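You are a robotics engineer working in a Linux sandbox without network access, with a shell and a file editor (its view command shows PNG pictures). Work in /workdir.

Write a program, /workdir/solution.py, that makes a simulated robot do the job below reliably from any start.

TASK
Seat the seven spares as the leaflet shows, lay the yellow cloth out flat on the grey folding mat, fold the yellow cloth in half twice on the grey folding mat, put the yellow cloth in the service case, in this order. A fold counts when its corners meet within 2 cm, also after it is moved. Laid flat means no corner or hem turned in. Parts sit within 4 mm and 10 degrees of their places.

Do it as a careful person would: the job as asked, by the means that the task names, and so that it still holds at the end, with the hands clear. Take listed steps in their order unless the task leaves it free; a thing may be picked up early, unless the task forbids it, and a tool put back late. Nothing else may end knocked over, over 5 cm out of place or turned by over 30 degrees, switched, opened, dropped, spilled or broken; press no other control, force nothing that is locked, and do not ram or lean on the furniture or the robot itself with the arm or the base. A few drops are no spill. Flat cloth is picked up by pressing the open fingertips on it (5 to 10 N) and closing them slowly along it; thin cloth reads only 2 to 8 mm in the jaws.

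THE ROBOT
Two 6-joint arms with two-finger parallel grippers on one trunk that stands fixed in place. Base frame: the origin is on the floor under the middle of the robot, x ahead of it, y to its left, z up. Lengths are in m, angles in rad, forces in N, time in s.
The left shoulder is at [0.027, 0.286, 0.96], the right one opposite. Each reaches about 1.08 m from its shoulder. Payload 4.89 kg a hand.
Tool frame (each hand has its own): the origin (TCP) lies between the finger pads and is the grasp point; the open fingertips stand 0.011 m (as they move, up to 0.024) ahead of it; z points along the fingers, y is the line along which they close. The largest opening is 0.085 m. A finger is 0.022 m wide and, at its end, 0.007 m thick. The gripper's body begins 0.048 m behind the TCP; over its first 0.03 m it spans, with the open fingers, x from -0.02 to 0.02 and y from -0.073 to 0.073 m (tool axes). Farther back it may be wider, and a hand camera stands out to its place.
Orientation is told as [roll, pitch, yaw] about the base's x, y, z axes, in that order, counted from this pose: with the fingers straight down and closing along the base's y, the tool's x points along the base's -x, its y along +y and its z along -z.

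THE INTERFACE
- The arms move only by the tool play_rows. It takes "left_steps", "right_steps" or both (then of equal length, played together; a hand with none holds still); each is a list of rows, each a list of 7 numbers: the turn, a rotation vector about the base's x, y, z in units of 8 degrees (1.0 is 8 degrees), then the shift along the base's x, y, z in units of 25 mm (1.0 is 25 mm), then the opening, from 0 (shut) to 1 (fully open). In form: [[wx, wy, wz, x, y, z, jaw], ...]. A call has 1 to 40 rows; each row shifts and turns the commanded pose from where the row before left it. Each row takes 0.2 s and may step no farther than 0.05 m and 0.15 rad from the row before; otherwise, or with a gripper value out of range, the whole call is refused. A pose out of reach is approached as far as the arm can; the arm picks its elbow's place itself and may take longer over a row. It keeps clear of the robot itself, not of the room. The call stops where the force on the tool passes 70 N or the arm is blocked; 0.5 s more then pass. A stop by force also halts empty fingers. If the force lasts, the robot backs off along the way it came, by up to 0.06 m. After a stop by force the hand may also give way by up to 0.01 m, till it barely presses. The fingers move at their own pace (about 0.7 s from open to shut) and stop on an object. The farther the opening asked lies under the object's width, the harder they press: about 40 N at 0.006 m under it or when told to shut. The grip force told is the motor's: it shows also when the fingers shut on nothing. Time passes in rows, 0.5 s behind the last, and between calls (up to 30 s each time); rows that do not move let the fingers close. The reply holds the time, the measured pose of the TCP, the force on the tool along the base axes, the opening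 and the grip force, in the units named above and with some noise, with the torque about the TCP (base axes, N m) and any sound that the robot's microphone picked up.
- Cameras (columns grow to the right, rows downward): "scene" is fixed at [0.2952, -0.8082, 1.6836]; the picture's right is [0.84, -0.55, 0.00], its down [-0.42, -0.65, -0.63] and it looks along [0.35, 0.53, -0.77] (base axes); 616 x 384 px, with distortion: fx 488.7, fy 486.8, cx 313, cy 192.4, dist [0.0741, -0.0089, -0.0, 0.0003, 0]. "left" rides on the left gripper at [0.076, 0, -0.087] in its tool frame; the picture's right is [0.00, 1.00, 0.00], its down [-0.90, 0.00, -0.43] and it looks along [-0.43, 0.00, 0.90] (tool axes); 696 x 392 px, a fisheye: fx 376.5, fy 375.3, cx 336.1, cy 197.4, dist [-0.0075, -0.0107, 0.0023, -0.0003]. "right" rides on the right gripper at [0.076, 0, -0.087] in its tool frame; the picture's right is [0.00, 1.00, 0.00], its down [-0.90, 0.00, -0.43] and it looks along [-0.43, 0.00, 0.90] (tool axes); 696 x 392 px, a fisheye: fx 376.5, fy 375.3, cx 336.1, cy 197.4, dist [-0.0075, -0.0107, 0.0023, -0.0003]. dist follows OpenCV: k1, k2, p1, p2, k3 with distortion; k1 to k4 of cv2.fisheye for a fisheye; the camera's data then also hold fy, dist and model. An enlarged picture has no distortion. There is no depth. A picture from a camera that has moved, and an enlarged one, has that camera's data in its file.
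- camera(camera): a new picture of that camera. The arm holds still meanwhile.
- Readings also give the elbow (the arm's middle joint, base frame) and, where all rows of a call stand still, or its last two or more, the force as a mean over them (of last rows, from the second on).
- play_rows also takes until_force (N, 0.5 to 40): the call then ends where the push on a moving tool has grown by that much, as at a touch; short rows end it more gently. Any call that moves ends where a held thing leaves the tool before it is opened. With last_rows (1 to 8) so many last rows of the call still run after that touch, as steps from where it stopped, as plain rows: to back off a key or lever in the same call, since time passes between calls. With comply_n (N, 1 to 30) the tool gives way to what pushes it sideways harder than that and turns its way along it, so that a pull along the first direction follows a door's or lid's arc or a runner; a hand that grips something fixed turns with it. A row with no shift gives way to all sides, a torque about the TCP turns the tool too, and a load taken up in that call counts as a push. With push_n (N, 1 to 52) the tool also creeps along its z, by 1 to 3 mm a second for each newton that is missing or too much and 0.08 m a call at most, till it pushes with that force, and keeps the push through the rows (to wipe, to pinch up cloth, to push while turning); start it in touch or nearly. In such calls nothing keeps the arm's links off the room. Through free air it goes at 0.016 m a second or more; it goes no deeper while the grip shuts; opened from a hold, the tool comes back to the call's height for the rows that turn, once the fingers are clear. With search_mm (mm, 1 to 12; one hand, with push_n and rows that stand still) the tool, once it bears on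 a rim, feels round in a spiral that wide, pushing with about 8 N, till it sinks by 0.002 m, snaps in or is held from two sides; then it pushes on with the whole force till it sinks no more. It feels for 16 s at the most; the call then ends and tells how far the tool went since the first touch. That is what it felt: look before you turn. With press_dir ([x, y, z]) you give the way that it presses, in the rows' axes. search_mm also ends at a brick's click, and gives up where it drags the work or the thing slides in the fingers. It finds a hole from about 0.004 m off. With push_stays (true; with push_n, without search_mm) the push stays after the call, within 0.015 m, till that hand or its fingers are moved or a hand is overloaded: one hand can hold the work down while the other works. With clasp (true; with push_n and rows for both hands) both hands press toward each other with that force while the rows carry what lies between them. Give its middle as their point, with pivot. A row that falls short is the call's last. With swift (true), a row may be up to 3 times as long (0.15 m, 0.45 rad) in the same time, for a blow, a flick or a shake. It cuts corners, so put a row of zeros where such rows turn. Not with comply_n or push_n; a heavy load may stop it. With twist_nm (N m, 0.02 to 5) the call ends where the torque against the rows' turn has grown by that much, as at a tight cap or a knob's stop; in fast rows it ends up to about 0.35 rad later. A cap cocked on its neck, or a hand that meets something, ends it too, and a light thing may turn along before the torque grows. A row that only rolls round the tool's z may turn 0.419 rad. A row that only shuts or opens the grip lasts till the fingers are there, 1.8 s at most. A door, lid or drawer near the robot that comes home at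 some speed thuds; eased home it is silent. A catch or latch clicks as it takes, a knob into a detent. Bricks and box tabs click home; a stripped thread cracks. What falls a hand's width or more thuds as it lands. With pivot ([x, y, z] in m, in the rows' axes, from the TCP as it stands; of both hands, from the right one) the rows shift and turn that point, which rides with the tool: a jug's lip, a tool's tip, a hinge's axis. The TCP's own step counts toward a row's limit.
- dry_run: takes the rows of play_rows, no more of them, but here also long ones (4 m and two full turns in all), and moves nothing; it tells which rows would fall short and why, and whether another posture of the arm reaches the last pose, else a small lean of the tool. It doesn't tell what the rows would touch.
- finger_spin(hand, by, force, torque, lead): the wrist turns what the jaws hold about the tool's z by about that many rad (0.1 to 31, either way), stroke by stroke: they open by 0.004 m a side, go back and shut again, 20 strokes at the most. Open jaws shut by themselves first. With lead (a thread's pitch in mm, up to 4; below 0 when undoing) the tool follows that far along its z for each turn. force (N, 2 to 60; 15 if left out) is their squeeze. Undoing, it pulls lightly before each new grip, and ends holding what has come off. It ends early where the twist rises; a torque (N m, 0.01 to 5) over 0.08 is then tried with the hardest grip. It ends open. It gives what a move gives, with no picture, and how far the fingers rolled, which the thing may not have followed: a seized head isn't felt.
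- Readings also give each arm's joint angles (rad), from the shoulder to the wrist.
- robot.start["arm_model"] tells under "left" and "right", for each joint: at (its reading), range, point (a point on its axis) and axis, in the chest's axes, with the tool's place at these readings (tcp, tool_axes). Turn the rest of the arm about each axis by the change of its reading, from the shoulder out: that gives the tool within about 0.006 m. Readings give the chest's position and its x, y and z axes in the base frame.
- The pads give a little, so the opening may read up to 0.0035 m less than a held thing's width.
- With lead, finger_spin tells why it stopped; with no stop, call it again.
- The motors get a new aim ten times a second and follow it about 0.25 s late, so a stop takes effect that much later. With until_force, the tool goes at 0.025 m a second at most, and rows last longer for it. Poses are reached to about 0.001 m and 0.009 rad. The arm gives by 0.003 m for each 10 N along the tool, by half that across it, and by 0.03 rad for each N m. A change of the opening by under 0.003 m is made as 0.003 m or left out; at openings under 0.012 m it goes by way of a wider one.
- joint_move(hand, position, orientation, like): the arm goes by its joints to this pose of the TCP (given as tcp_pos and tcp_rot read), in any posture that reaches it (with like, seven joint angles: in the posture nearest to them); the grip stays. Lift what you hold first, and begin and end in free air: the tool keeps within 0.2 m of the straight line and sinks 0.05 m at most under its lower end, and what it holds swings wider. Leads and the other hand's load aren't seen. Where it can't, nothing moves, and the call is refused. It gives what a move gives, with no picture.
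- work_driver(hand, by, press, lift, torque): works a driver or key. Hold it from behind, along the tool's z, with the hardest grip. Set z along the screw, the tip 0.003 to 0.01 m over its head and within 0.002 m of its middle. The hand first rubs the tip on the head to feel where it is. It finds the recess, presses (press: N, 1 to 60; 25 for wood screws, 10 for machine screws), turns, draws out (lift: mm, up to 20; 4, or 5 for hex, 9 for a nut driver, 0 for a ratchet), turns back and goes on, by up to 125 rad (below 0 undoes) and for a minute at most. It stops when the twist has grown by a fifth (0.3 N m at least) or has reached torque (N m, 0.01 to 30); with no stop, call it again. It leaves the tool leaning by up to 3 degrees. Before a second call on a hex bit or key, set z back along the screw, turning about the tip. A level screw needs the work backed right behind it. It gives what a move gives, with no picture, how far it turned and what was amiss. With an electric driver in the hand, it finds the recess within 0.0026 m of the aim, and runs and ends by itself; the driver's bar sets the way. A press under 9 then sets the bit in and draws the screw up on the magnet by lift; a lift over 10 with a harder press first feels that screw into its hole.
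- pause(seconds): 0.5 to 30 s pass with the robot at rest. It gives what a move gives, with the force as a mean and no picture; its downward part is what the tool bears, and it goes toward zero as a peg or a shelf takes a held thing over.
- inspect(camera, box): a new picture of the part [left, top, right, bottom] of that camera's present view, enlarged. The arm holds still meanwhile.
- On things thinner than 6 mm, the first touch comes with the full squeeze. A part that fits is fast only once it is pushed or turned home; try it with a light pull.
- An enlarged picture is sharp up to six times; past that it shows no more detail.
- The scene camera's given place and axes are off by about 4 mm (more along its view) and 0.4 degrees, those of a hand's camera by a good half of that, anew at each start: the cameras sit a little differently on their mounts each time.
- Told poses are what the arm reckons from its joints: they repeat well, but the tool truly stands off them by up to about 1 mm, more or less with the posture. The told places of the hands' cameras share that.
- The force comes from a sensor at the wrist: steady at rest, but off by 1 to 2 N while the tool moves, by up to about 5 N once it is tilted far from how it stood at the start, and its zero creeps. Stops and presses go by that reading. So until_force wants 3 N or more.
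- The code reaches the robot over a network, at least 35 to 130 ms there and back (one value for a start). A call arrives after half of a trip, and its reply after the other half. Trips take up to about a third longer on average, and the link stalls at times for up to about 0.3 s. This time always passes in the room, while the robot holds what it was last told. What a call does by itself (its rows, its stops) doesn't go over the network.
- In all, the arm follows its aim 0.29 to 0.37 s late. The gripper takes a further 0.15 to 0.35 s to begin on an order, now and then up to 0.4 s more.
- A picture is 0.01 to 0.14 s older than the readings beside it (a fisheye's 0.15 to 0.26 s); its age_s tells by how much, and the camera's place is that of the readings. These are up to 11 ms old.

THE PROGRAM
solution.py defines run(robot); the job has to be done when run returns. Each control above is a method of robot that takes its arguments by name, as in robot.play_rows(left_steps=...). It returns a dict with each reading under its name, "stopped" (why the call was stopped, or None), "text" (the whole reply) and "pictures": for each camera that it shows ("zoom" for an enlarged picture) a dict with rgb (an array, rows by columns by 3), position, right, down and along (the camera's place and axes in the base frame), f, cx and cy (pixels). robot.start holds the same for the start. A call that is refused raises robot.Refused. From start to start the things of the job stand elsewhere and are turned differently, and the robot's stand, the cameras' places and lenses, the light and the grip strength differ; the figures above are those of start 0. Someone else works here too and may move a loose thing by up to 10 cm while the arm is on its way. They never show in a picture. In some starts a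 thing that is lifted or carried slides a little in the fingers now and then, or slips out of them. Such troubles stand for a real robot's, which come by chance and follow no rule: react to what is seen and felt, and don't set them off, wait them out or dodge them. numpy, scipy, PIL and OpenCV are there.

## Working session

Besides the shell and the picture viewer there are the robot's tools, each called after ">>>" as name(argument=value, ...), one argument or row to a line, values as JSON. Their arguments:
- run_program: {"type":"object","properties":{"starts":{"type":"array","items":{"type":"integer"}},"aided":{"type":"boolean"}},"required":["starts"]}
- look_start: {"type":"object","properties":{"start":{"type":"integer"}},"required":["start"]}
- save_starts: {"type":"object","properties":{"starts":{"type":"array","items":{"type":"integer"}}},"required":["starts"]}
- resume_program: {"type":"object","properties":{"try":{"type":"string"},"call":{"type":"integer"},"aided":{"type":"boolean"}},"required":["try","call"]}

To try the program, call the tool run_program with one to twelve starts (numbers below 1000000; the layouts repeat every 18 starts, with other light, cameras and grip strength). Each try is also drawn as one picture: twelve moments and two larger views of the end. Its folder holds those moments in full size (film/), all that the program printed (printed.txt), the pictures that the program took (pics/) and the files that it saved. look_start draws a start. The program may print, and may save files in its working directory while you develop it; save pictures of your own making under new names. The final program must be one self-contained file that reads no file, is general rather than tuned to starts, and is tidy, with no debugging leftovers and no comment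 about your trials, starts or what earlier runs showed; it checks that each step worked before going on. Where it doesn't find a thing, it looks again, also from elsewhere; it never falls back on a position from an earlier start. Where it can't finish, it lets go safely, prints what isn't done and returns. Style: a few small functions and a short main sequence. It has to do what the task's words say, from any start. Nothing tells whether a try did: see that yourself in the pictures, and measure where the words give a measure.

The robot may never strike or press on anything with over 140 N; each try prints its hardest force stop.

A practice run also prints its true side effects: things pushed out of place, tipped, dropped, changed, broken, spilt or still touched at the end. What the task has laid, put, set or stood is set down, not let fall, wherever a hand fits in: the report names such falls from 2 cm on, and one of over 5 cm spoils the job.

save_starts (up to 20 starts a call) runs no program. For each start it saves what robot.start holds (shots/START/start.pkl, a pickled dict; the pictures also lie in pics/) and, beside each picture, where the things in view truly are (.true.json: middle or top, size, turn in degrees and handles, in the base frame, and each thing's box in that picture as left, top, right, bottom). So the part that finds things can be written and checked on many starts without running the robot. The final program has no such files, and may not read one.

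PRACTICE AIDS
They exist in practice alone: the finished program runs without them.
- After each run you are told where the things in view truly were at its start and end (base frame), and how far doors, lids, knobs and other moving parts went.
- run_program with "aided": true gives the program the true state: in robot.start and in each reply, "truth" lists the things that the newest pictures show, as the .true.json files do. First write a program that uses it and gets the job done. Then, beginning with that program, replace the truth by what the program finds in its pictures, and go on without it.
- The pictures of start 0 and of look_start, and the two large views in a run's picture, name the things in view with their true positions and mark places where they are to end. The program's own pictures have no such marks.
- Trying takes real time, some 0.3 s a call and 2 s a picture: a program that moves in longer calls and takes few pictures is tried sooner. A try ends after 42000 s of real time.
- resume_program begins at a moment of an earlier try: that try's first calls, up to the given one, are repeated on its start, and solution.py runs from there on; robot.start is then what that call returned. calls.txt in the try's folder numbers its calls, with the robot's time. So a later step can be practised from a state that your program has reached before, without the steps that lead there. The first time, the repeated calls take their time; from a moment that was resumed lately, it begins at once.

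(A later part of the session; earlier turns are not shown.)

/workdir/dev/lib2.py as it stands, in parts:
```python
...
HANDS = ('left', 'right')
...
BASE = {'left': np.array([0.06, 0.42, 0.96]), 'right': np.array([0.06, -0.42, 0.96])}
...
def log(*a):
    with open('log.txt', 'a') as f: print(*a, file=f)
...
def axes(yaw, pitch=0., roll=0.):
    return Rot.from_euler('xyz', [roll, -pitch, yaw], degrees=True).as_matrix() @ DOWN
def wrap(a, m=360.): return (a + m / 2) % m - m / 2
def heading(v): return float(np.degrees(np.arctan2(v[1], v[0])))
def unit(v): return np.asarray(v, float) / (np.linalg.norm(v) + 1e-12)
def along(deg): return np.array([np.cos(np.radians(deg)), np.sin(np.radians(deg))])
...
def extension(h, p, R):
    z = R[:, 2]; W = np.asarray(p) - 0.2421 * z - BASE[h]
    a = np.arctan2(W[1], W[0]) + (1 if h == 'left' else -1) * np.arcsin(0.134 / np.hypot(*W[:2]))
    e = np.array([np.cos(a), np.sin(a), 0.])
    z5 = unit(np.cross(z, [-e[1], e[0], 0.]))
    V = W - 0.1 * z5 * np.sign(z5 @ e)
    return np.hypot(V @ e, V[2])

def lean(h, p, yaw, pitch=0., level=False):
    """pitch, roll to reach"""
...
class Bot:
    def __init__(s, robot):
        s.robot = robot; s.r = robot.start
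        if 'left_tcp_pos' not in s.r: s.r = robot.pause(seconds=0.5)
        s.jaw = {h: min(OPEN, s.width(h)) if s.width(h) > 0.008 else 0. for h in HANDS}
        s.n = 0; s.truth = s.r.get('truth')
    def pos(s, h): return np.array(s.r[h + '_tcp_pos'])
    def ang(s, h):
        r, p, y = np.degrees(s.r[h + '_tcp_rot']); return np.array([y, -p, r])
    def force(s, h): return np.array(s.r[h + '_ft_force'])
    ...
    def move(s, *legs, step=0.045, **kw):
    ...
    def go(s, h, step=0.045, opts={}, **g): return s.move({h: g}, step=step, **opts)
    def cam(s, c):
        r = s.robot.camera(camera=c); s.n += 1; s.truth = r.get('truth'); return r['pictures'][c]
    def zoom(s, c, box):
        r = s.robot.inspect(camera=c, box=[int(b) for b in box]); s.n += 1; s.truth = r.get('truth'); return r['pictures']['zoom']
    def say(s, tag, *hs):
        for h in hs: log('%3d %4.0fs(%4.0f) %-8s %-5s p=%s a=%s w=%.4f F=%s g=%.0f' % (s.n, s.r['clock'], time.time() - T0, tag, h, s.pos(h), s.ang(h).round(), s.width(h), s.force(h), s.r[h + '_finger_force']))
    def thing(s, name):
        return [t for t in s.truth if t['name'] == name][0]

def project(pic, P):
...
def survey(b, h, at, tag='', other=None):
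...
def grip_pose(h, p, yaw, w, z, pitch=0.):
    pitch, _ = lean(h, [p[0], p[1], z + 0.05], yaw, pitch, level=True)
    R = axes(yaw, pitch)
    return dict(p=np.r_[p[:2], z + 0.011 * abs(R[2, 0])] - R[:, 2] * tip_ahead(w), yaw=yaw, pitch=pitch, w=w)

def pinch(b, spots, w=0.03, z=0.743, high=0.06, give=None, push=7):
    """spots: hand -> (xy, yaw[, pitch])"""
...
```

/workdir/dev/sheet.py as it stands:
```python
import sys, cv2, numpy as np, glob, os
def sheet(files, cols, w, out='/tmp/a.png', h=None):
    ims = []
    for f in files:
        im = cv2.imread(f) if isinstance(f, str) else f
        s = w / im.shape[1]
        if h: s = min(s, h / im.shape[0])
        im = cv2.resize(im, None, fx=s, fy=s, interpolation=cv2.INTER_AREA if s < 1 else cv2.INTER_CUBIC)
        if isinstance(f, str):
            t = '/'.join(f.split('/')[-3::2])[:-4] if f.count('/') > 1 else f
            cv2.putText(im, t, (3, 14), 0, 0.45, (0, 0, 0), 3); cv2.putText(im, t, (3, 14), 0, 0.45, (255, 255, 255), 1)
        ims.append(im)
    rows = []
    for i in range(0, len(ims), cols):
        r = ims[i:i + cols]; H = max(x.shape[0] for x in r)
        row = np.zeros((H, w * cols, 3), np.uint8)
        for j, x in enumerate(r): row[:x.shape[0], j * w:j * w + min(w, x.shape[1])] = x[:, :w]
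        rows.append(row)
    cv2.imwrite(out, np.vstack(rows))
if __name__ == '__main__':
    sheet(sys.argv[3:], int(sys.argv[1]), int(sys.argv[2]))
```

View /tmp/a.png

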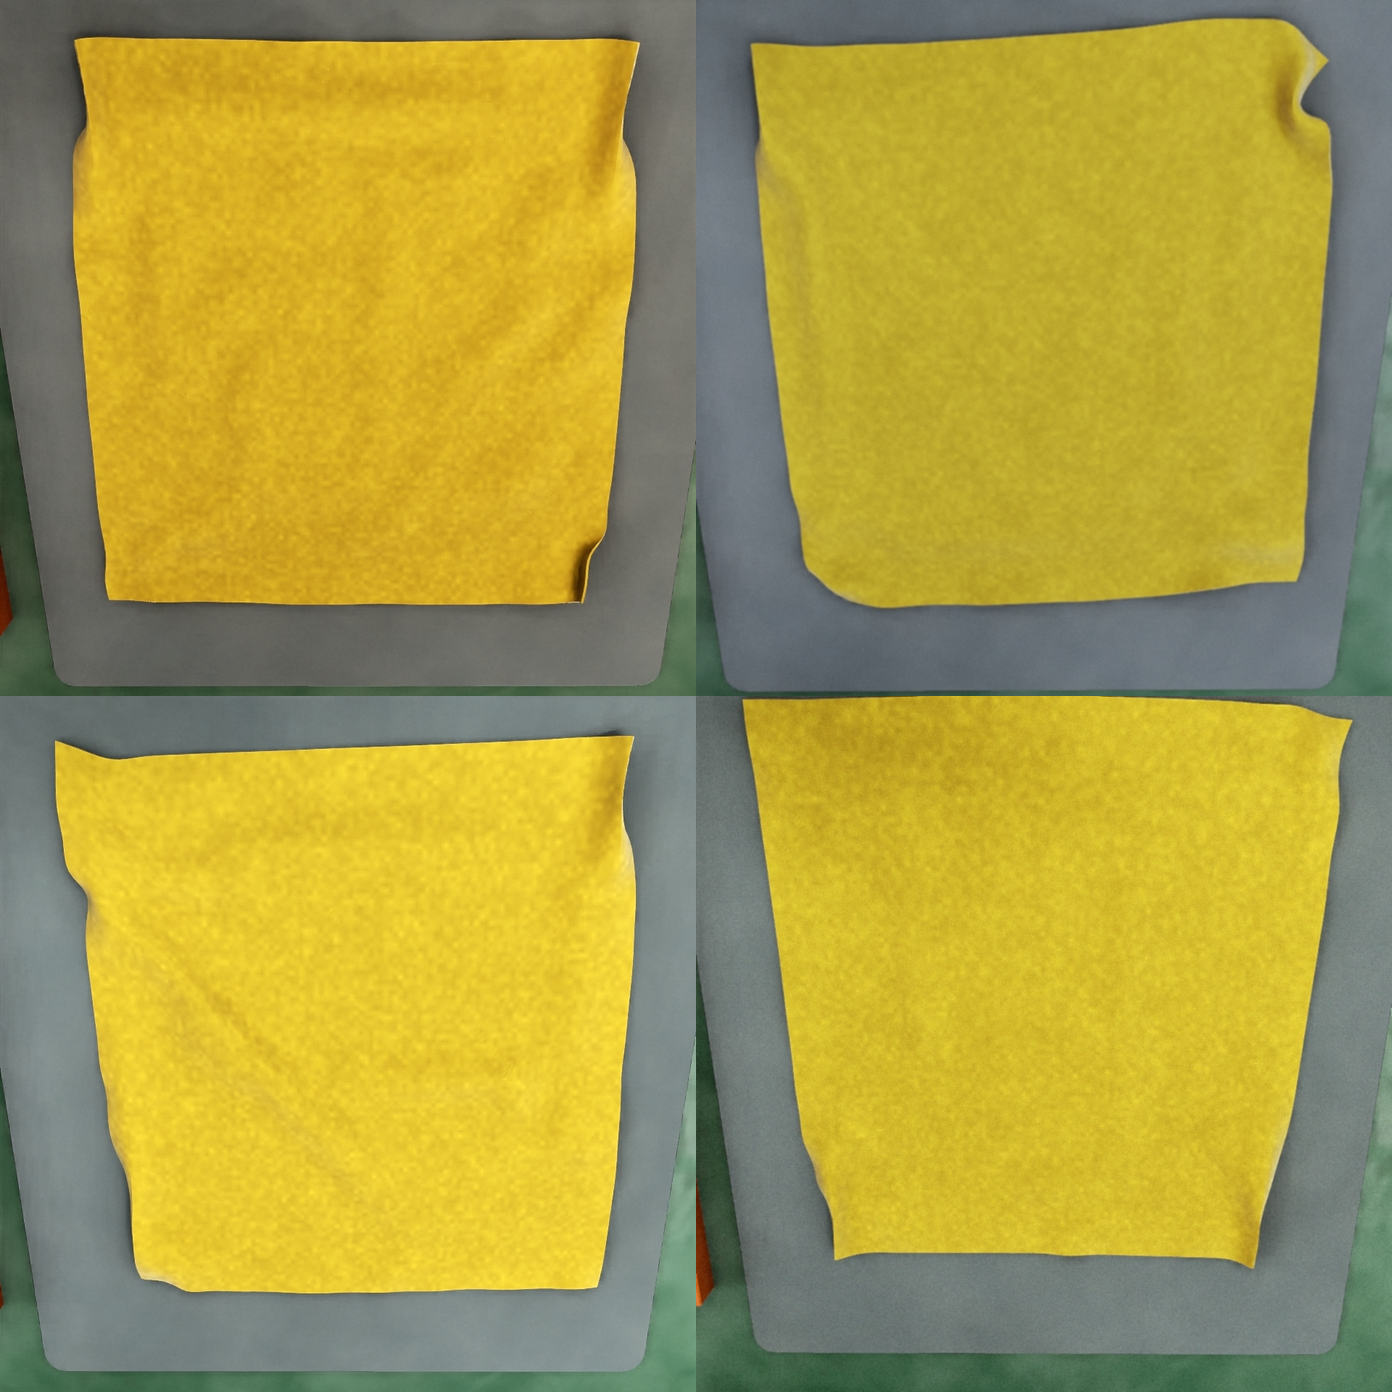

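```bash
cd /workdir; cat > dev/e7.py <<'E'
def side_view(b, p, tag, r=0.2):
    sc = b.cam('scene'); uv = project(sc, p); s = r / np.linalg.norm(p - sc['position']) * sc['f']
    box = np.clip([uv[0] - s * 1.6, uv[1] - s, uv[0] + s * 1.6, uv[1] + s], 0, [616, 384, 616, 384])
    cv2.imwrite('sv_%03d_%s.jpg' % (b.n, tag), b.zoom('scene', box)['rgb'][..., ::-1])
    log('   ', tag, b.thing('yellow cloth')['own_corners'])

def square(C):
    C = np.array(C)[:, :2]; m = C.mean(0)
    return {k: C[np.argmax((C - m) @ v)] for k, v in dict(nl=(-1, 1), nr=(-1, -1), fl=(1, 1), fr=(1, -1)).items()}

def run(robot):
    b = Bot(robot); b.cam('left')
    mat = np.array(b.thing('grey folding mat')['top']); edge = mat[0] - 0.218
    park = {'right': dict(p=[mat[0] - 0.12, mat[1] - 0.33, 1.0], yaw=0)}
    P, area, T, tr = survey(b, 'left', mat, 'flat', park)
    c = square(tr['own_corners']); ml, mr = (c['nl'] + c['fl']) / 2, (c['nr'] + c['fr']) / 2; u = unit(ml - mr); a = heading(u) - 90
    ok = pinch(b, {'left': (ml - 0.016 * u, a - 90), 'right': (mr + 0.016 * u, a + 90)}, w=0.05)
    d = np.linalg.norm(b.pos('left') - b.pos('right'))
    def both(x, z, **k): return {h: dict(p=[x, mat[1] + s * d / 2, z], yaw=-90 * s, **k) for h, s in zip(HANDS, (1, -1))}
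    b.move(both((ml[0] + mr[0]) / 2, 0.92), step=0.02); b.say('hang', *HANDS); side_view(b, np.r_[mat[:2], 0.85], 'hang')
    b.move(both(mat[0] - 0.17, 0.905), both(mat[0] - 0.11, 0.865), both(mat[0] - 0.02, 0.785), both(mat[0] + 0.02, 0.771), step=0.02); b.say('laid', *HANDS)
    b.move({**{h: dict(w=0.03) for h in HANDS}, 'n': 3}, {h: dict(by=[0.02, 0, 0.005]) for h in HANDS}, {h: dict(by=[0.01, 0, 0.06]) for h in HANDS}, step=0.015)
    P, area, T, tr = survey(b, 'left', mat, 'fold1', park)
    m = (P.min(0) + P.max(0)) / 2
    b.go('left', by=[0, 0.25, 0])
    ok = pinch(b, {'right': (m, 0)}, w=0.07, z=0.745)
    b.go('right', p=[m[0], m[1], 0.92], step=0.02); b.say('hang', 'right'); side_view(b, np.r_[m, 0.85], 'hang2', 0.15)
    b.move(*[{'right': dict(p=[mat[0] - 0.04, mat[1] + y, z])} for y, z in ((0.14, 0.90), (0.07, 0.86), (-0.02, 0.785), (-0.06, 0.773))], step=0.02); b.say('laid', 'right')
    side_view(b, np.r_[m, 0.78], 'laid2', 0.15)
    b.move({'right': dict(w=0.035), 'n': 3}, {'right': dict(by=[0, -0.025, 0.005])}, {'right': dict(by=[0, -0.01, 0.06])}, step=0.015)
    P, area, T, tr = survey(b, 'left', mat, 'fold2', park)
E
cat dev/lib2.py dev/flat2.py dev/e7.py > solution.py
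```

```text
(no output)
```

>>> resume_program(
  try="010_start2",
  call=66,
  aided=true,
)

```text
start 2: the program crashed; ended at 160 s after 3 calls; force stops 0; side effects: none; picture: runs/011_start2/film.png
truly, at the start (base frame, m): oil bottle middle [0.721, -0.407, 0.782], turned 119.0 degrees; grease pot middle [0.813, -0.306, 0.762], turned 61.0 degrees; filter cartridge middle [0.666, -0.454, 0.764], turned -89.0 degrees; spare relay middle [0.462, -0.425, 0.762], turned 104.0 degrees; shock absorber middle [0.487, -0.337, 0.77], turned 34.0 degrees; suction cup middle [0.615, -0.368, 0.761], turned 58.0 degrees; suction cup middle [0.552, -0.362, 0.761], turned -19.0 degrees; yellow cloth middle [0.602, 0.429, 0.756], its own corners [[0.614, 0.514, 0.741], [0.58, 0.437, 0.741], [0.576, 0.295, 0.743], [0.517, 0.454, 0.744]], 29% lying open; grey folding mat top [0.638, 0.143, 0.742], turned -90.0 degrees; case top [0.561, -0.15, 0.744], turned -90.0 degrees; service case middle [0.62, -0.15, 0.752], turned -90.0 degrees
truly, at the end (base frame, m): oil bottle middle [0.721, -0.407, 0.782], turned 119.0 degrees; grease pot middle [0.813, -0.306, 0.762], turned 61.0 degrees; filter cartridge middle [0.666, -0.454, 0.764], turned -89.0 degrees; spare relay middle [0.462, -0.425, 0.762], turned 104.0 degrees; shock absorber middle [0.487, -0.337, 0.77], turned 34.0 degrees; suction cup middle [0.615, -0.368, 0.761], turned 58.0 degrees; suction cup middle [0.552, -0.362, 0.761], turned -19.0 degrees; yellow cloth middle [0.621, 0.142, 0.744], its own corners [[0.756, 0.005, 0.748], [0.748, 0.263, 0.768], [0.485, 0.264, 0.743], [0.486, 0.023, 0.743]], 96% lying open; grey folding mat top [0.638, 0.143, 0.742], turned -90.0 degrees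; case top [0.561, -0.15, 0.744], turned -90.0 degrees; service case middle [0.62, -0.15, 0.752], turned -90.0 degrees
Traceback (most recent call last):
  File "solution.py", line 326, in run
    P, area, T, tr = survey(b, 'left', mat, 'flat', park)
                     ~~~~~~^^^^^^^^^^^^^^^^^^^^^^^^^^^^^^
  File "solution.py", line 167, in survey
    uv = project({**pic, **b.robot.start['pictures'][h], **{k: pic[k] for k in ('position', 'right', 'down', 'along')}}, np.c_[P, np.full(len(P), 0.743)])
                           ~~~~~~~~~~~~~~~~~~~~~~~~~^^^
KeyError: 'left'
```

```bash
cd /workdir; python3 - <<'E'
s=open('dev/lib2.py').read()
s=s.replace("**b.robot.start['pictures'][h]","**b.lens[h]")
s=s.replace("s.n = 0; s.truth = s.r.get('truth')","s.n = 0; s.truth = s.r.get('truth'); s.lens = {h: s.cam(h) for h in HANDS}")
open('dev/lib2.py','w').write(s)
E
cat dev/lib2.py dev/flat2.py dev/e7.py > solution.py
```

```text
(no output)
```

>>> resume_program(
  try="010_start2",
  call=66,
  aided=true,
)

```text
start 2: the program ran to its end; ended at 214 s after 31 calls; force stops 0; side effects: none; picture: runs/012_start2/film.png
truly, at the start (base frame, m): oil bottle middle [0.721, -0.407, 0.782], turned 119.0 degrees; grease pot middle [0.813, -0.306, 0.762], turned 61.0 degrees; filter cartridge middle [0.666, -0.454, 0.764], turned -89.0 degrees; spare relay middle [0.462, -0.425, 0.762], turned 104.0 degrees; shock absorber middle [0.487, -0.337, 0.77], turned 34.0 degrees; suction cup middle [0.615, -0.368, 0.761], turned 58.0 degrees; suction cup middle [0.552, -0.362, 0.761], turned -19.0 degrees; yellow cloth middle [0.602, 0.429, 0.756], its own corners [[0.614, 0.514, 0.741], [0.58, 0.437, 0.741], [0.576, 0.295, 0.743], [0.517, 0.454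, 0.744]], 29% lying open; grey folding mat top [0.638, 0.143, 0.742], turned -90.0 degrees; case top [0.561, -0.15, 0.744], turned -90.0 degrees; service case middle [0.62, -0.15, 0.752], turned -90.0 degrees
truly, at the end (base frame, m): oil bottle middle [0.721, -0.407, 0.782], turned 119.0 degrees; grease pot middle [0.813, -0.306, 0.762], turned 61.0 degrees; filter cartridge middle [0.666, -0.454, 0.764], turned -89.0 degrees; spare relay middle [0.462, -0.425, 0.762], turned 104.0 degrees; shock absorber middle [0.487, -0.337, 0.77], turned 34.0 degrees; suction cup middle [0.615, -0.368, 0.761], turned 58.0 degrees; suction cup middle [0.552, -0.362, 0.761], turned -19.0 degrees; yellow cloth middle [0.606, 0.158, 0.755], its own corners [[0.655, 0.139, 0.746], [0.597, 0.252, 0.743], [0.529, 0.197, 0.743], [0.54, 0.182, 0.746]], 29% lying open; grey folding mat top [0.638, 0.143, 0.742], turned -90.0 degrees; case top [0.561, -0.15, 0.744], turned -90.0 degrees; service case middle [0.62, -0.15, 0.752], turned -90.0 degrees
```

```bash
cd /workdir; R=$(ls -d runs/* | tail -1); cut -c1-200 $R/log.txt; python3 dev/sheet.py 3 600 $R/sv*.jpg
```

```text
   survey 6 flat area 0.0744 0.96 [[0.756, 0.005, 0.748], [0.748, 0.263, 0.768], [0.485, 0.264, 0.743], [0.486, 0.023, 0.743]]
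  8  170s(  33) shut     left  p=[0.6191 0.2464 0.7674] a=[-89.  -0.   0.] w=0.0031 F=[ 1.2 -1.7  8.8] g=12
  8  170s(  33) shut     right p=[0.6211 0.0313 0.7683] a=[91.  0.  0.] w=0.0041 F=[0.  2.  5.8] g=5
  9  173s(  42) lift     left  p=[0.6177 0.247  0.794 ] a=[-89.  -0.   0.] w=0.0024 F=[ 0.5 -0.8  0. ] g=9
  9  173s(  42) lift     right p=[0.6204 0.0303 0.7951] a=[91.  0.  0.] w=0.0024 F=[-0.2  0.1 -0.7] g=38
 10  175s(  51) hang     left  p=[0.6188 0.2514 0.9196] a=[-90.  -0.  -0.] w=0.0024 F=[ 1.2 -0.9 -0.3] g=9
 10  175s(  51) hang     right p=[0.619  0.0348 0.9197] a=[90. -0.  0.] w=0.0024 F=[-0.1 -0.2 -0.9] g=38
    hang [[0.616, -0.004, 0.803], [0.645, 0.255, 0.781], [0.627, 0.285, 0.801], [0.622, 0.028, 0.771]]
 13  180s(  73) laid     left  p=[0.6575 0.2512 0.7716] a=[-90.  -0.   0.] w=0.0024 F=[ 0.  -0.1  0.2] g=9
 13  180s(  73) laid     right p=[0.6581 0.0355 0.7722] a=[90. -0.  0.] w=0.0024 F=[-2.6  0.5  3.9] g=38
   survey 17 fold1 area 0.0375 0.49 [[0.58, -0.01, 0.749], [0.534, 0.262, 0.743], [0.552, 0.284, 0.743], [0.545, 0.019, 0.747]]
 20  200s( 109) shut     right p=[0.6103 0.1365 0.7686] a=[-0.  0.  0.] w=0.0031 F=[-0.1  0.3  7.6] g=10
 21  201s( 114) lift     right p=[0.6095 0.1359 0.7946] a=[-0.  0.  0.] w=0.0024 F=[ 0.7 -0.4 -0.5] g=6
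 22  203s( 121) hang     right p=[0.6097 0.1364 0.9204] a=[-0. -0. -0.] w=0.0024 F=[ 0.3  0.4 -0.5] g=6
    hang2 [[0.674, 0.037, 0.743], [0.579, 0.255, 0.743], [0.552, 0.14, 0.776], [0.554, 0.132, 0.799]]
 25  208s( 140) laid     right p=[0.5971 0.0837 0.7732] a=[-0.  0.  0.] w=0.0024 F=[ 0.1 -0.1  0. ] g=7
    laid2 [[0.655, 0.139, 0.746], [0.598, 0.252, 0.743], [0.529, 0.197, 0.743], [0.54, 0.182, 0.746]]
   survey 31 fold2 area 0.0223 0.29 [[0.655, 0.139, 0.746], [0.597, 0.252, 0.743], [0.529, 0.197, 0.743], [0.54, 0.182, 0.746]]
```

View /tmp/a.png

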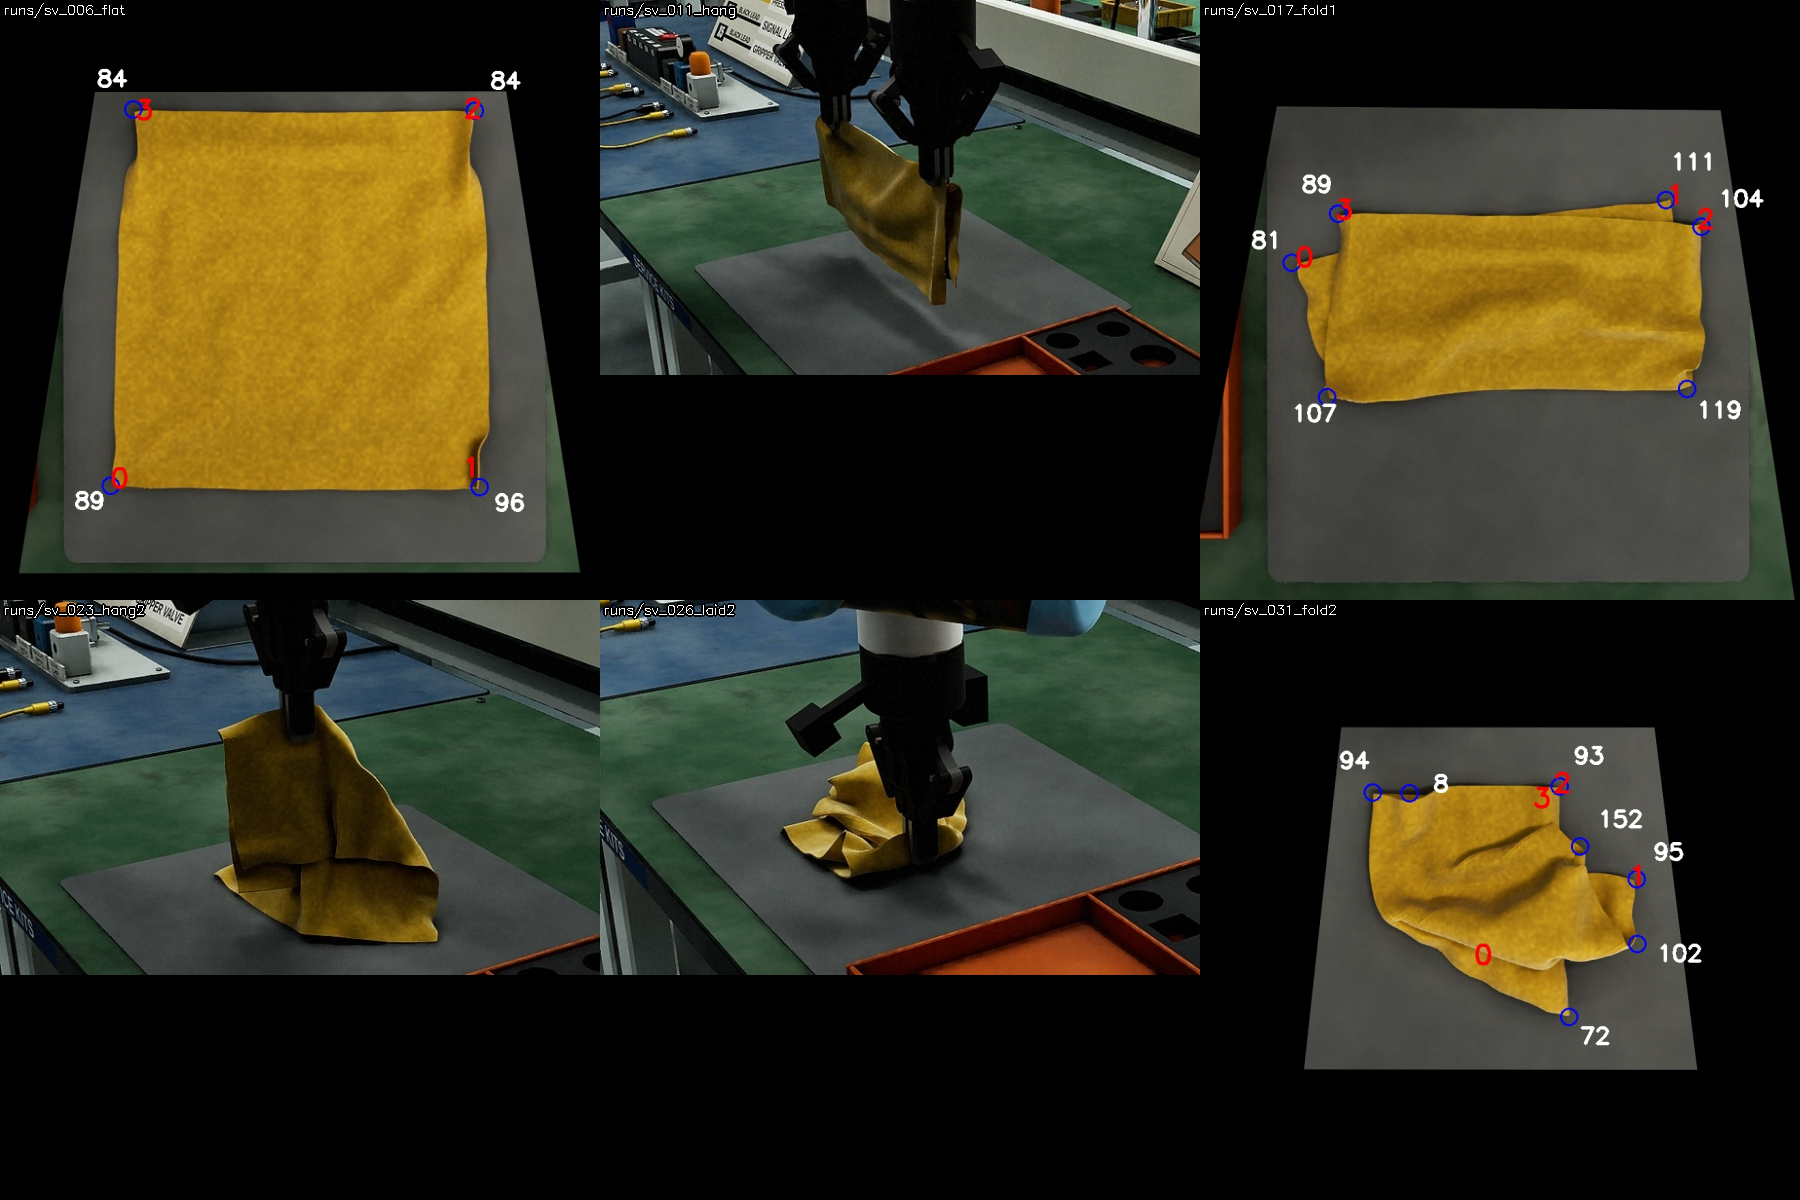

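```bash
cd /workdir; tail -32 runs/012_start2/calls.txt | head -20 | tr '\n' ';'; cat > dev/pin.py <<'E'
def side_view(b, p, tag, r=0.2):
    sc = b.lens.get('scene') or b.lens.setdefault('scene', b.cam('scene'))
    uv = project(sc, p); s = r / np.linalg.norm(p - sc['position']) * sc['f']
    box = np.clip([uv[0] - s * 1.6, uv[1] - s, uv[0] + s * 1.6, uv[1] + s], 0, [616, 384, 616, 384])
    cv2.imwrite('sv_%03d_%s.jpg' % (b.n, tag), b.zoom('scene', box)['rgb'][..., ::-1])
    log('   ', tag, b.thing('yellow cloth')['own_corners'])

def square(C):
    C = np.array(C)[:, :2]; m = C.mean(0)
    return {k: C[np.argmax((C - m) @ v)] for k, v in dict(nl=(-1, 1), nr=(-1, -1), fl=(1, 1), fr=(1, -1)).items()}

def edge_pinch(b, h, at, out, w=0.04, gap=0.004, give=1., tilt=0., push=7, n=5, z=0.744, yaw=None):
    out = unit(out); yaw = wrap(heading(out) - 90, 180) if yaw is None else yaw
    s = np.sign(along(yaw + 90) @ out)
    mid = np.asarray(at) + out * (gap - w / 2)
    g = grip_pose(h, mid, yaw, w, z); g['roll'] = -s * tilt
    b.move({h: {**g, 'p': g['p'] + [0, 0, 0.05]}}, {h: {**g, 'p': g['p'] + [0, 0, 0.003]}, 'step': 0.02})
    b.move({h: {}, 'n': 5}, push_n=push); log('   torque', b.r[h + '_wrist_torque'], b.pos(h), b.force(h))
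    legs = [{h: dict(by=[*(-out * give * (w - 0.014) / 2), 0], w=0.014), 'n': n, 'slow': True}] if n else []
    b.move(*legs, {h: dict(w=0.)}, push_n=push); b.say('shut', h)
    b.move({h: dict(by=[0, 0, 0.03])}, step=0.015); b.say('lift', h)
    return out

def unpinch(b, h, out, w=0.04):
    b.move({h: dict(by=[0, 0, -0.026])}, step=0.015)
    b.move({h: {}, 'n': 2}, {h: dict(by=[*(out * w / 2), 0], w=w), 'n': 4, 'slow': True}, {h: {}}, push_n=3)
    b.go(h, by=[0, 0, 0.05])
E
cat > dev/e8.py <<'E'
def run(robot):
    b = Bot(robot); b.go('left', by=[0, 0.25, 0]); h = 'right'
    for tag, at, out, k in [('plough', (0.548, 0.17), (-1, 0), dict(tilt=2.5)),
                       ('stagger', (0.538, 0.24), (-1, 0), dict(gap=-0.007, tilt=1)),
                       ('foldedge', (0.672, 0.09), (1, 0), dict(tilt=2.5)),
                       ('mid', (0.61, 0.08), (0, 1), dict(gap=0, give=0, n=10, push=12)),
                       ('side', (0.62, 0.284), (0, 1), dict(give=0, tilt=2.5, n=0))]:
        log(tag); o = edge_pinch(b, h, at, out, **k); side_view(b, np.r_[at, 0.76], tag, 0.06); unpinch(b, h, o)
    b.go(h, p=[0.5, -0.2, 1.0], yaw=0)
    survey(b, 'left', (0.638, 0.143), 'end')
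E
cat dev/lib2.py dev/flat2.py dev/pin.py dev/e8.py > solution.py
```

```text
66 158.6 s inspect;67 158.7 s camera;68 158.7 s camera;69 158.8 s camera;70 159.7 s play_rows;71 159.8 s inspect;72 159.9 s inspect;73 164.0 s play_rows;74 170.5 s play_rows;75 172.6 s play_rows;76 174.8 s play_rows;77 174.8 s camera;78 174.9 s inspect;79 180.1 s play_rows;80 184.3 s play_rows;81 187.7 s play_rows;82 187.7 s inspect;83 187.8 s inspect;84 189.9 s play_rows;85 193.0 s play_rows;
```

>>> resume_program(
  try="012_start2",
  call=83,
  aided=true,
)

```text
start 2: the program ran to its end; ended at 275 s after 48 calls; force stops 0; side effects: none; picture: runs/013_start2/film.png
truly, at the start (base frame, m): oil bottle middle [0.721, -0.407, 0.782], turned 119.0 degrees; grease pot middle [0.813, -0.306, 0.762], turned 61.0 degrees; filter cartridge middle [0.666, -0.454, 0.764], turned -89.0 degrees; spare relay middle [0.462, -0.425, 0.762], turned 104.0 degrees; shock absorber middle [0.487, -0.337, 0.77], turned 34.0 degrees; suction cup middle [0.615, -0.368, 0.761], turned 58.0 degrees; suction cup middle [0.552, -0.362, 0.761], turned -19.0 degrees; yellow cloth middle [0.602, 0.429, 0.756], its own corners [[0.614, 0.514, 0.741], [0.58, 0.437, 0.741], [0.576, 0.295, 0.743], [0.517, 0.454, 0.744]], 29% lying open; grey folding mat top [0.638, 0.143, 0.742], turned -90.0 degrees; case top [0.561, -0.15, 0.744], turned -90.0 degrees; service case middle [0.62, -0.15, 0.752], turned -90.0 degrees
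truly, at the end (base frame, m): oil bottle middle [0.721, -0.407, 0.782], turned 119.0 degrees; grease pot middle [0.813, -0.306, 0.762], turned 61.0 degrees; filter cartridge middle [0.666, -0.454, 0.764], turned -89.0 degrees; spare relay middle [0.462, -0.425, 0.762], turned 104.0 degrees; shock absorber middle [0.487, -0.337, 0.77], turned 34.0 degrees; suction cup middle [0.615, -0.368, 0.761], turned 58.0 degrees; suction cup middle [0.552, -0.362, 0.761], turned -19.0 degrees; yellow cloth middle [0.613, 0.14, 0.748], its own corners [[0.593, -0.012, 0.746], [0.536, 0.238, 0.743], [0.543, 0.279, 0.743], [0.551, 0.035, 0.745]], 46% lying open; grey folding mat top [0.638, 0.143, 0.742], turned -90.0 degrees; case top [0.561, -0.15, 0.744], turned -90.0 degrees; service case middle [0.62, -0.15, 0.752], turned -90.0 degrees
```

```bash
cd /workdir; R=$(ls -d runs/* | tail -1); cut -c1-200 $R/log.txt; python3 dev/sheet.py 3 600 $R/sv*.jpg
```

```text
plough
   torque [0.0, 0.02, 0.07] [0.5641 0.1697 0.767 ] [-2.1 -1.6  6.4]
  6  202s( 109) shut     right p=[0.5765 0.1704 0.7684] a=[-90.  -0.   2.] w=0.0048 F=[-3.6  0.1  5.4] g=8
  7  204s( 114) lift     right p=[0.5761 0.1692 0.7954] a=[-90.  -0.   3.] w=0.0044 F=[ 0.2  0.  -0.1] g=7
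    plough [[0.575, -0.007, 0.748], [0.539, 0.231, 0.743], [0.536, 0.257, 0.743], [0.542, 0.035, 0.743]]
stagger
   torque [-0.08, 0.14, 0.05] [0.5653 0.2403 0.7674] [-1.3 -1.8  8. ]
 15  215s( 149) shut     right p=[0.5781 0.2404 0.7692] a=[-90.  -0.   1.] w=0.0020 F=[-1.8  0.   6.7] g=38
 16  216s( 153) lift     right p=[0.5779 0.2399 0.7952] a=[-90.   0.   1.] w=0.0020 F=[-0.5  0.  -0.4] g=38
    stagger [[0.575, -0.007, 0.748], [0.536, 0.236, 0.743], [0.572, 0.273, 0.757], [0.542, 0.033, 0.745]]
foldedge
   torque [0.09, -0.07, -0.01] [0.6562 0.0903 0.7663] [-1.4 -0.3  4.7]
 23  231s( 207) shut     right p=[0.6441 0.0909 0.7688] a=[-90.  -0.  -3.] w=0.0061 F=[2.9 2.2 6.9] g=7
 24  233s( 215) lift     right p=[0.6429 0.0894 0.7949] a=[-90.  -0.  -3.] w=0.0024 F=[ 0.1  0.2 -0.5] g=38
    foldedge [[0.594, -0.009, 0.743], [0.536, 0.236, 0.743], [0.536, 0.27, 0.743], [0.551, 0.022, 0.746]]
mid
   torque [-0.05, 0.03, 0.0] [0.6096 0.0612 0.7665] [-3.2 -2.6 10.9]
 31  252s( 263) shut     right p=[0.6104 0.0623 0.7683] a=[0. 0. 0.] w=0.0024 F=[ 0.8  2.8 11.2] g=12
 32  253s( 268) lift     right p=[0.6095 0.061  0.7923] a=[0. 0. 0.] w=0.0024 F=[ 0.   0.5 -0.1] g=12
    mid [[0.593, -0.012, 0.747], [0.536, 0.237, 0.743], [0.539, 0.262, 0.743], [0.554, 0.04, 0.752]]
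side
   torque [-0.05, 0.02, 0.0] [0.6198 0.2679 0.7663] [-1.2 -1.3  7.1]
 39  263s( 295) shut     right p=[0.6209 0.2685 0.7686] a=[ 0.  0. -3.] w=0.0017 F=[-0.2  0.8  6.9] g=38
 40  265s( 300) lift     right p=[0.6201 0.2673 0.7942] a=[ 0. -0. -3.] w=0.0017 F=[-0.1 -0.7  0. ] g=37
    side [[0.593, -0.012, 0.746], [0.536, 0.238, 0.743], [0.549, 0.28, 0.747], [0.551, 0.035, 0.745]]
   survey 48 end area 0.0353 0.46 [[0.593, -0.012, 0.746], [0.536, 0.238, 0.743], [0.543, 0.279, 0.743], [0.551, 0.035, 0.745]]
```

View /tmp/a.png

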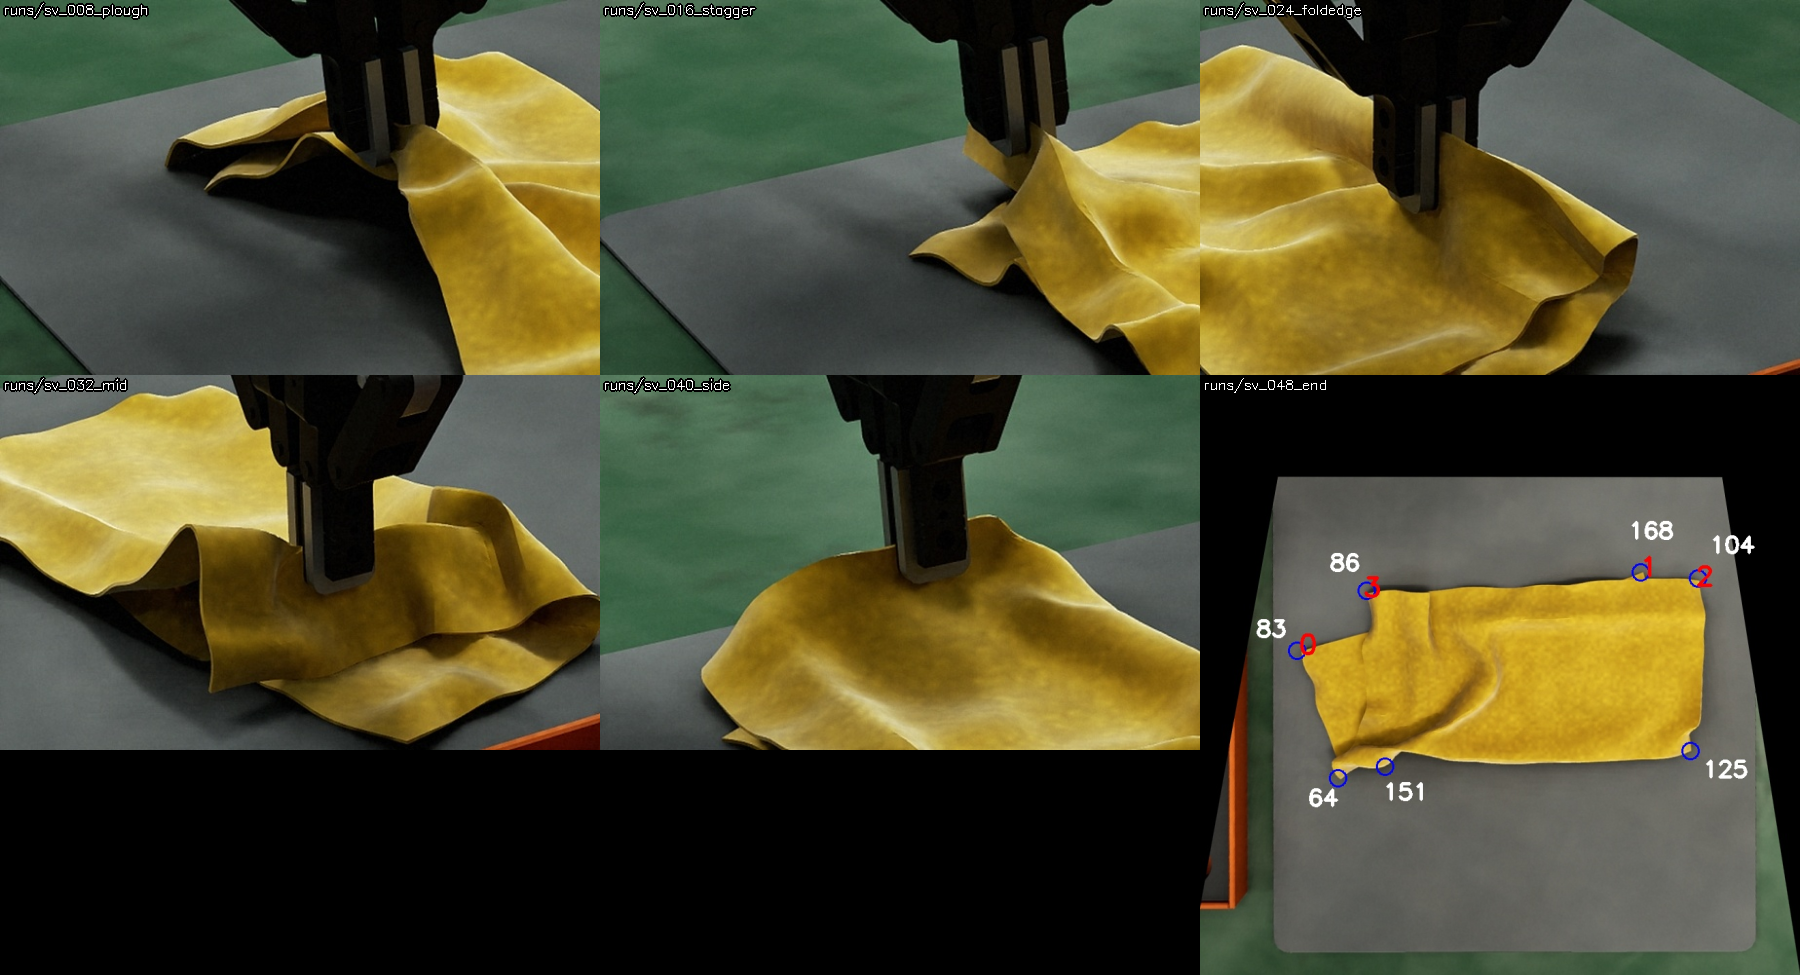

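```bash
cd /workdir; cat > dev/e9.py <<'E'
def glance(b, h, at, r):
    R = axes(*b.ang(h)); c = b.pos(h) + R @ [0.076, 0, -0.087]
    lens = {**b.lens[h], 'position': c, 'right': R @ [0, 1, 0], 'down': R @ [-0.9, 0, -0.43], 'along': R @ [-0.43, 0, 0.9]}
    uv = project(lens, [np.asarray(at) + [*(r * along(a)), 0] for a in range(0, 360, 30)])
    lo, hi = np.clip(uv.min(0), 0, [696, 392]), np.clip(uv.max(0), 0, [696, 392])
    return b.zoom(h, [*lo, *hi])

def run(robot):
    b = Bot(robot); D = {}
    def keep(tag, h, pic): D[tag] = dict(pic=pic, p=b.pos(h), a=b.ang(h), truth=b.truth)
    b.move({h: dict(by=[0, 0, 1.2 - b.pos(h)[2]]) for h in HANDS})
    b.move({'right': dict(p=[0.42, -0.25, 1.2], yaw=0), 'left': dict(p=[0.42, 0.25, 1.2], yaw=0)})
    for h in HANDS: keep('over_' + h, h, b.cam(h))
    mat = np.array(b.thing('grey folding mat')['top']); c = mat + [-0.018, -0.293, 0]
    b.go('left', p=[0.42, 0.45, 1.15])
    def aim(h, at, height, yaw, pitch=0.):
        p = np.r_[at[:2] - along(yaw) * (0.03 + height * np.tan(np.radians(pitch))), 0.74 + height]
        for _ in range(30):
            if extension(h, p, axes(yaw, *lean(h, p, yaw, pitch))) < 0.8 and np.hypot(*(np.array(lean(h, p, yaw, pitch)) - [pitch, 0])) < 8: break
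            p[:2] -= 0.01 * unit(p[:2] - BASE[h][:2])
        pi, ro = lean(h, p, yaw, pitch)
        b.go(h, p=p, yaw=yaw, pitch=pi, roll=ro)
    foam = c + [0.09, 0, 0.02]; sp = c + [0.03, -0.25, 0]
    for tag, at, hh, yaw, pitch, r in [('foam0', foam, 0.25, 0, 0, 0.12), ('foam1', foam, 0.28, 80, 10, 0.13), ('sp1', sp, 0.36, 60, 10, 0.24), ('sp0', sp, 0.38, 0, 0, 0.24), ('sp2', sp, 0.36, -60, 10, 0.24), ('foam2', foam, 0.28, -80, 0, 0.13), ('case', c, 0.36, 0, 15, 0.2)]:
        aim('right', at, hh, yaw, pitch); keep(tag, 'right', glance(b, 'right', at, r))
    b.go('right', p=[c[0] - 0.08, c[1] + 0.03, 1.0], yaw=0, pitch=38); keep('leaf', 'right', b.zoom('right', [150, 20, 530, 300]))
    b.go('right', p=[0.42, -0.45, 1.15], yaw=0)
    at = mat + [0, 0.2, 0]
    for tag, hh, yaw, pitch in [('l0', 0.38, 0, 0), ('l1', 0.3, -80, 10), ('l2', 0.25, 0, 20), ('l3', 0.3, 70, 0)]:
        aim('left', at, hh, yaw, pitch); keep(tag, 'left', glance(b, 'left', at, 0.2))
    pickle.dump(D, open('views.pkl', 'wb'))
E
cat dev/lib2.py dev/e9.py > solution.py
```

```text
(no output)
```

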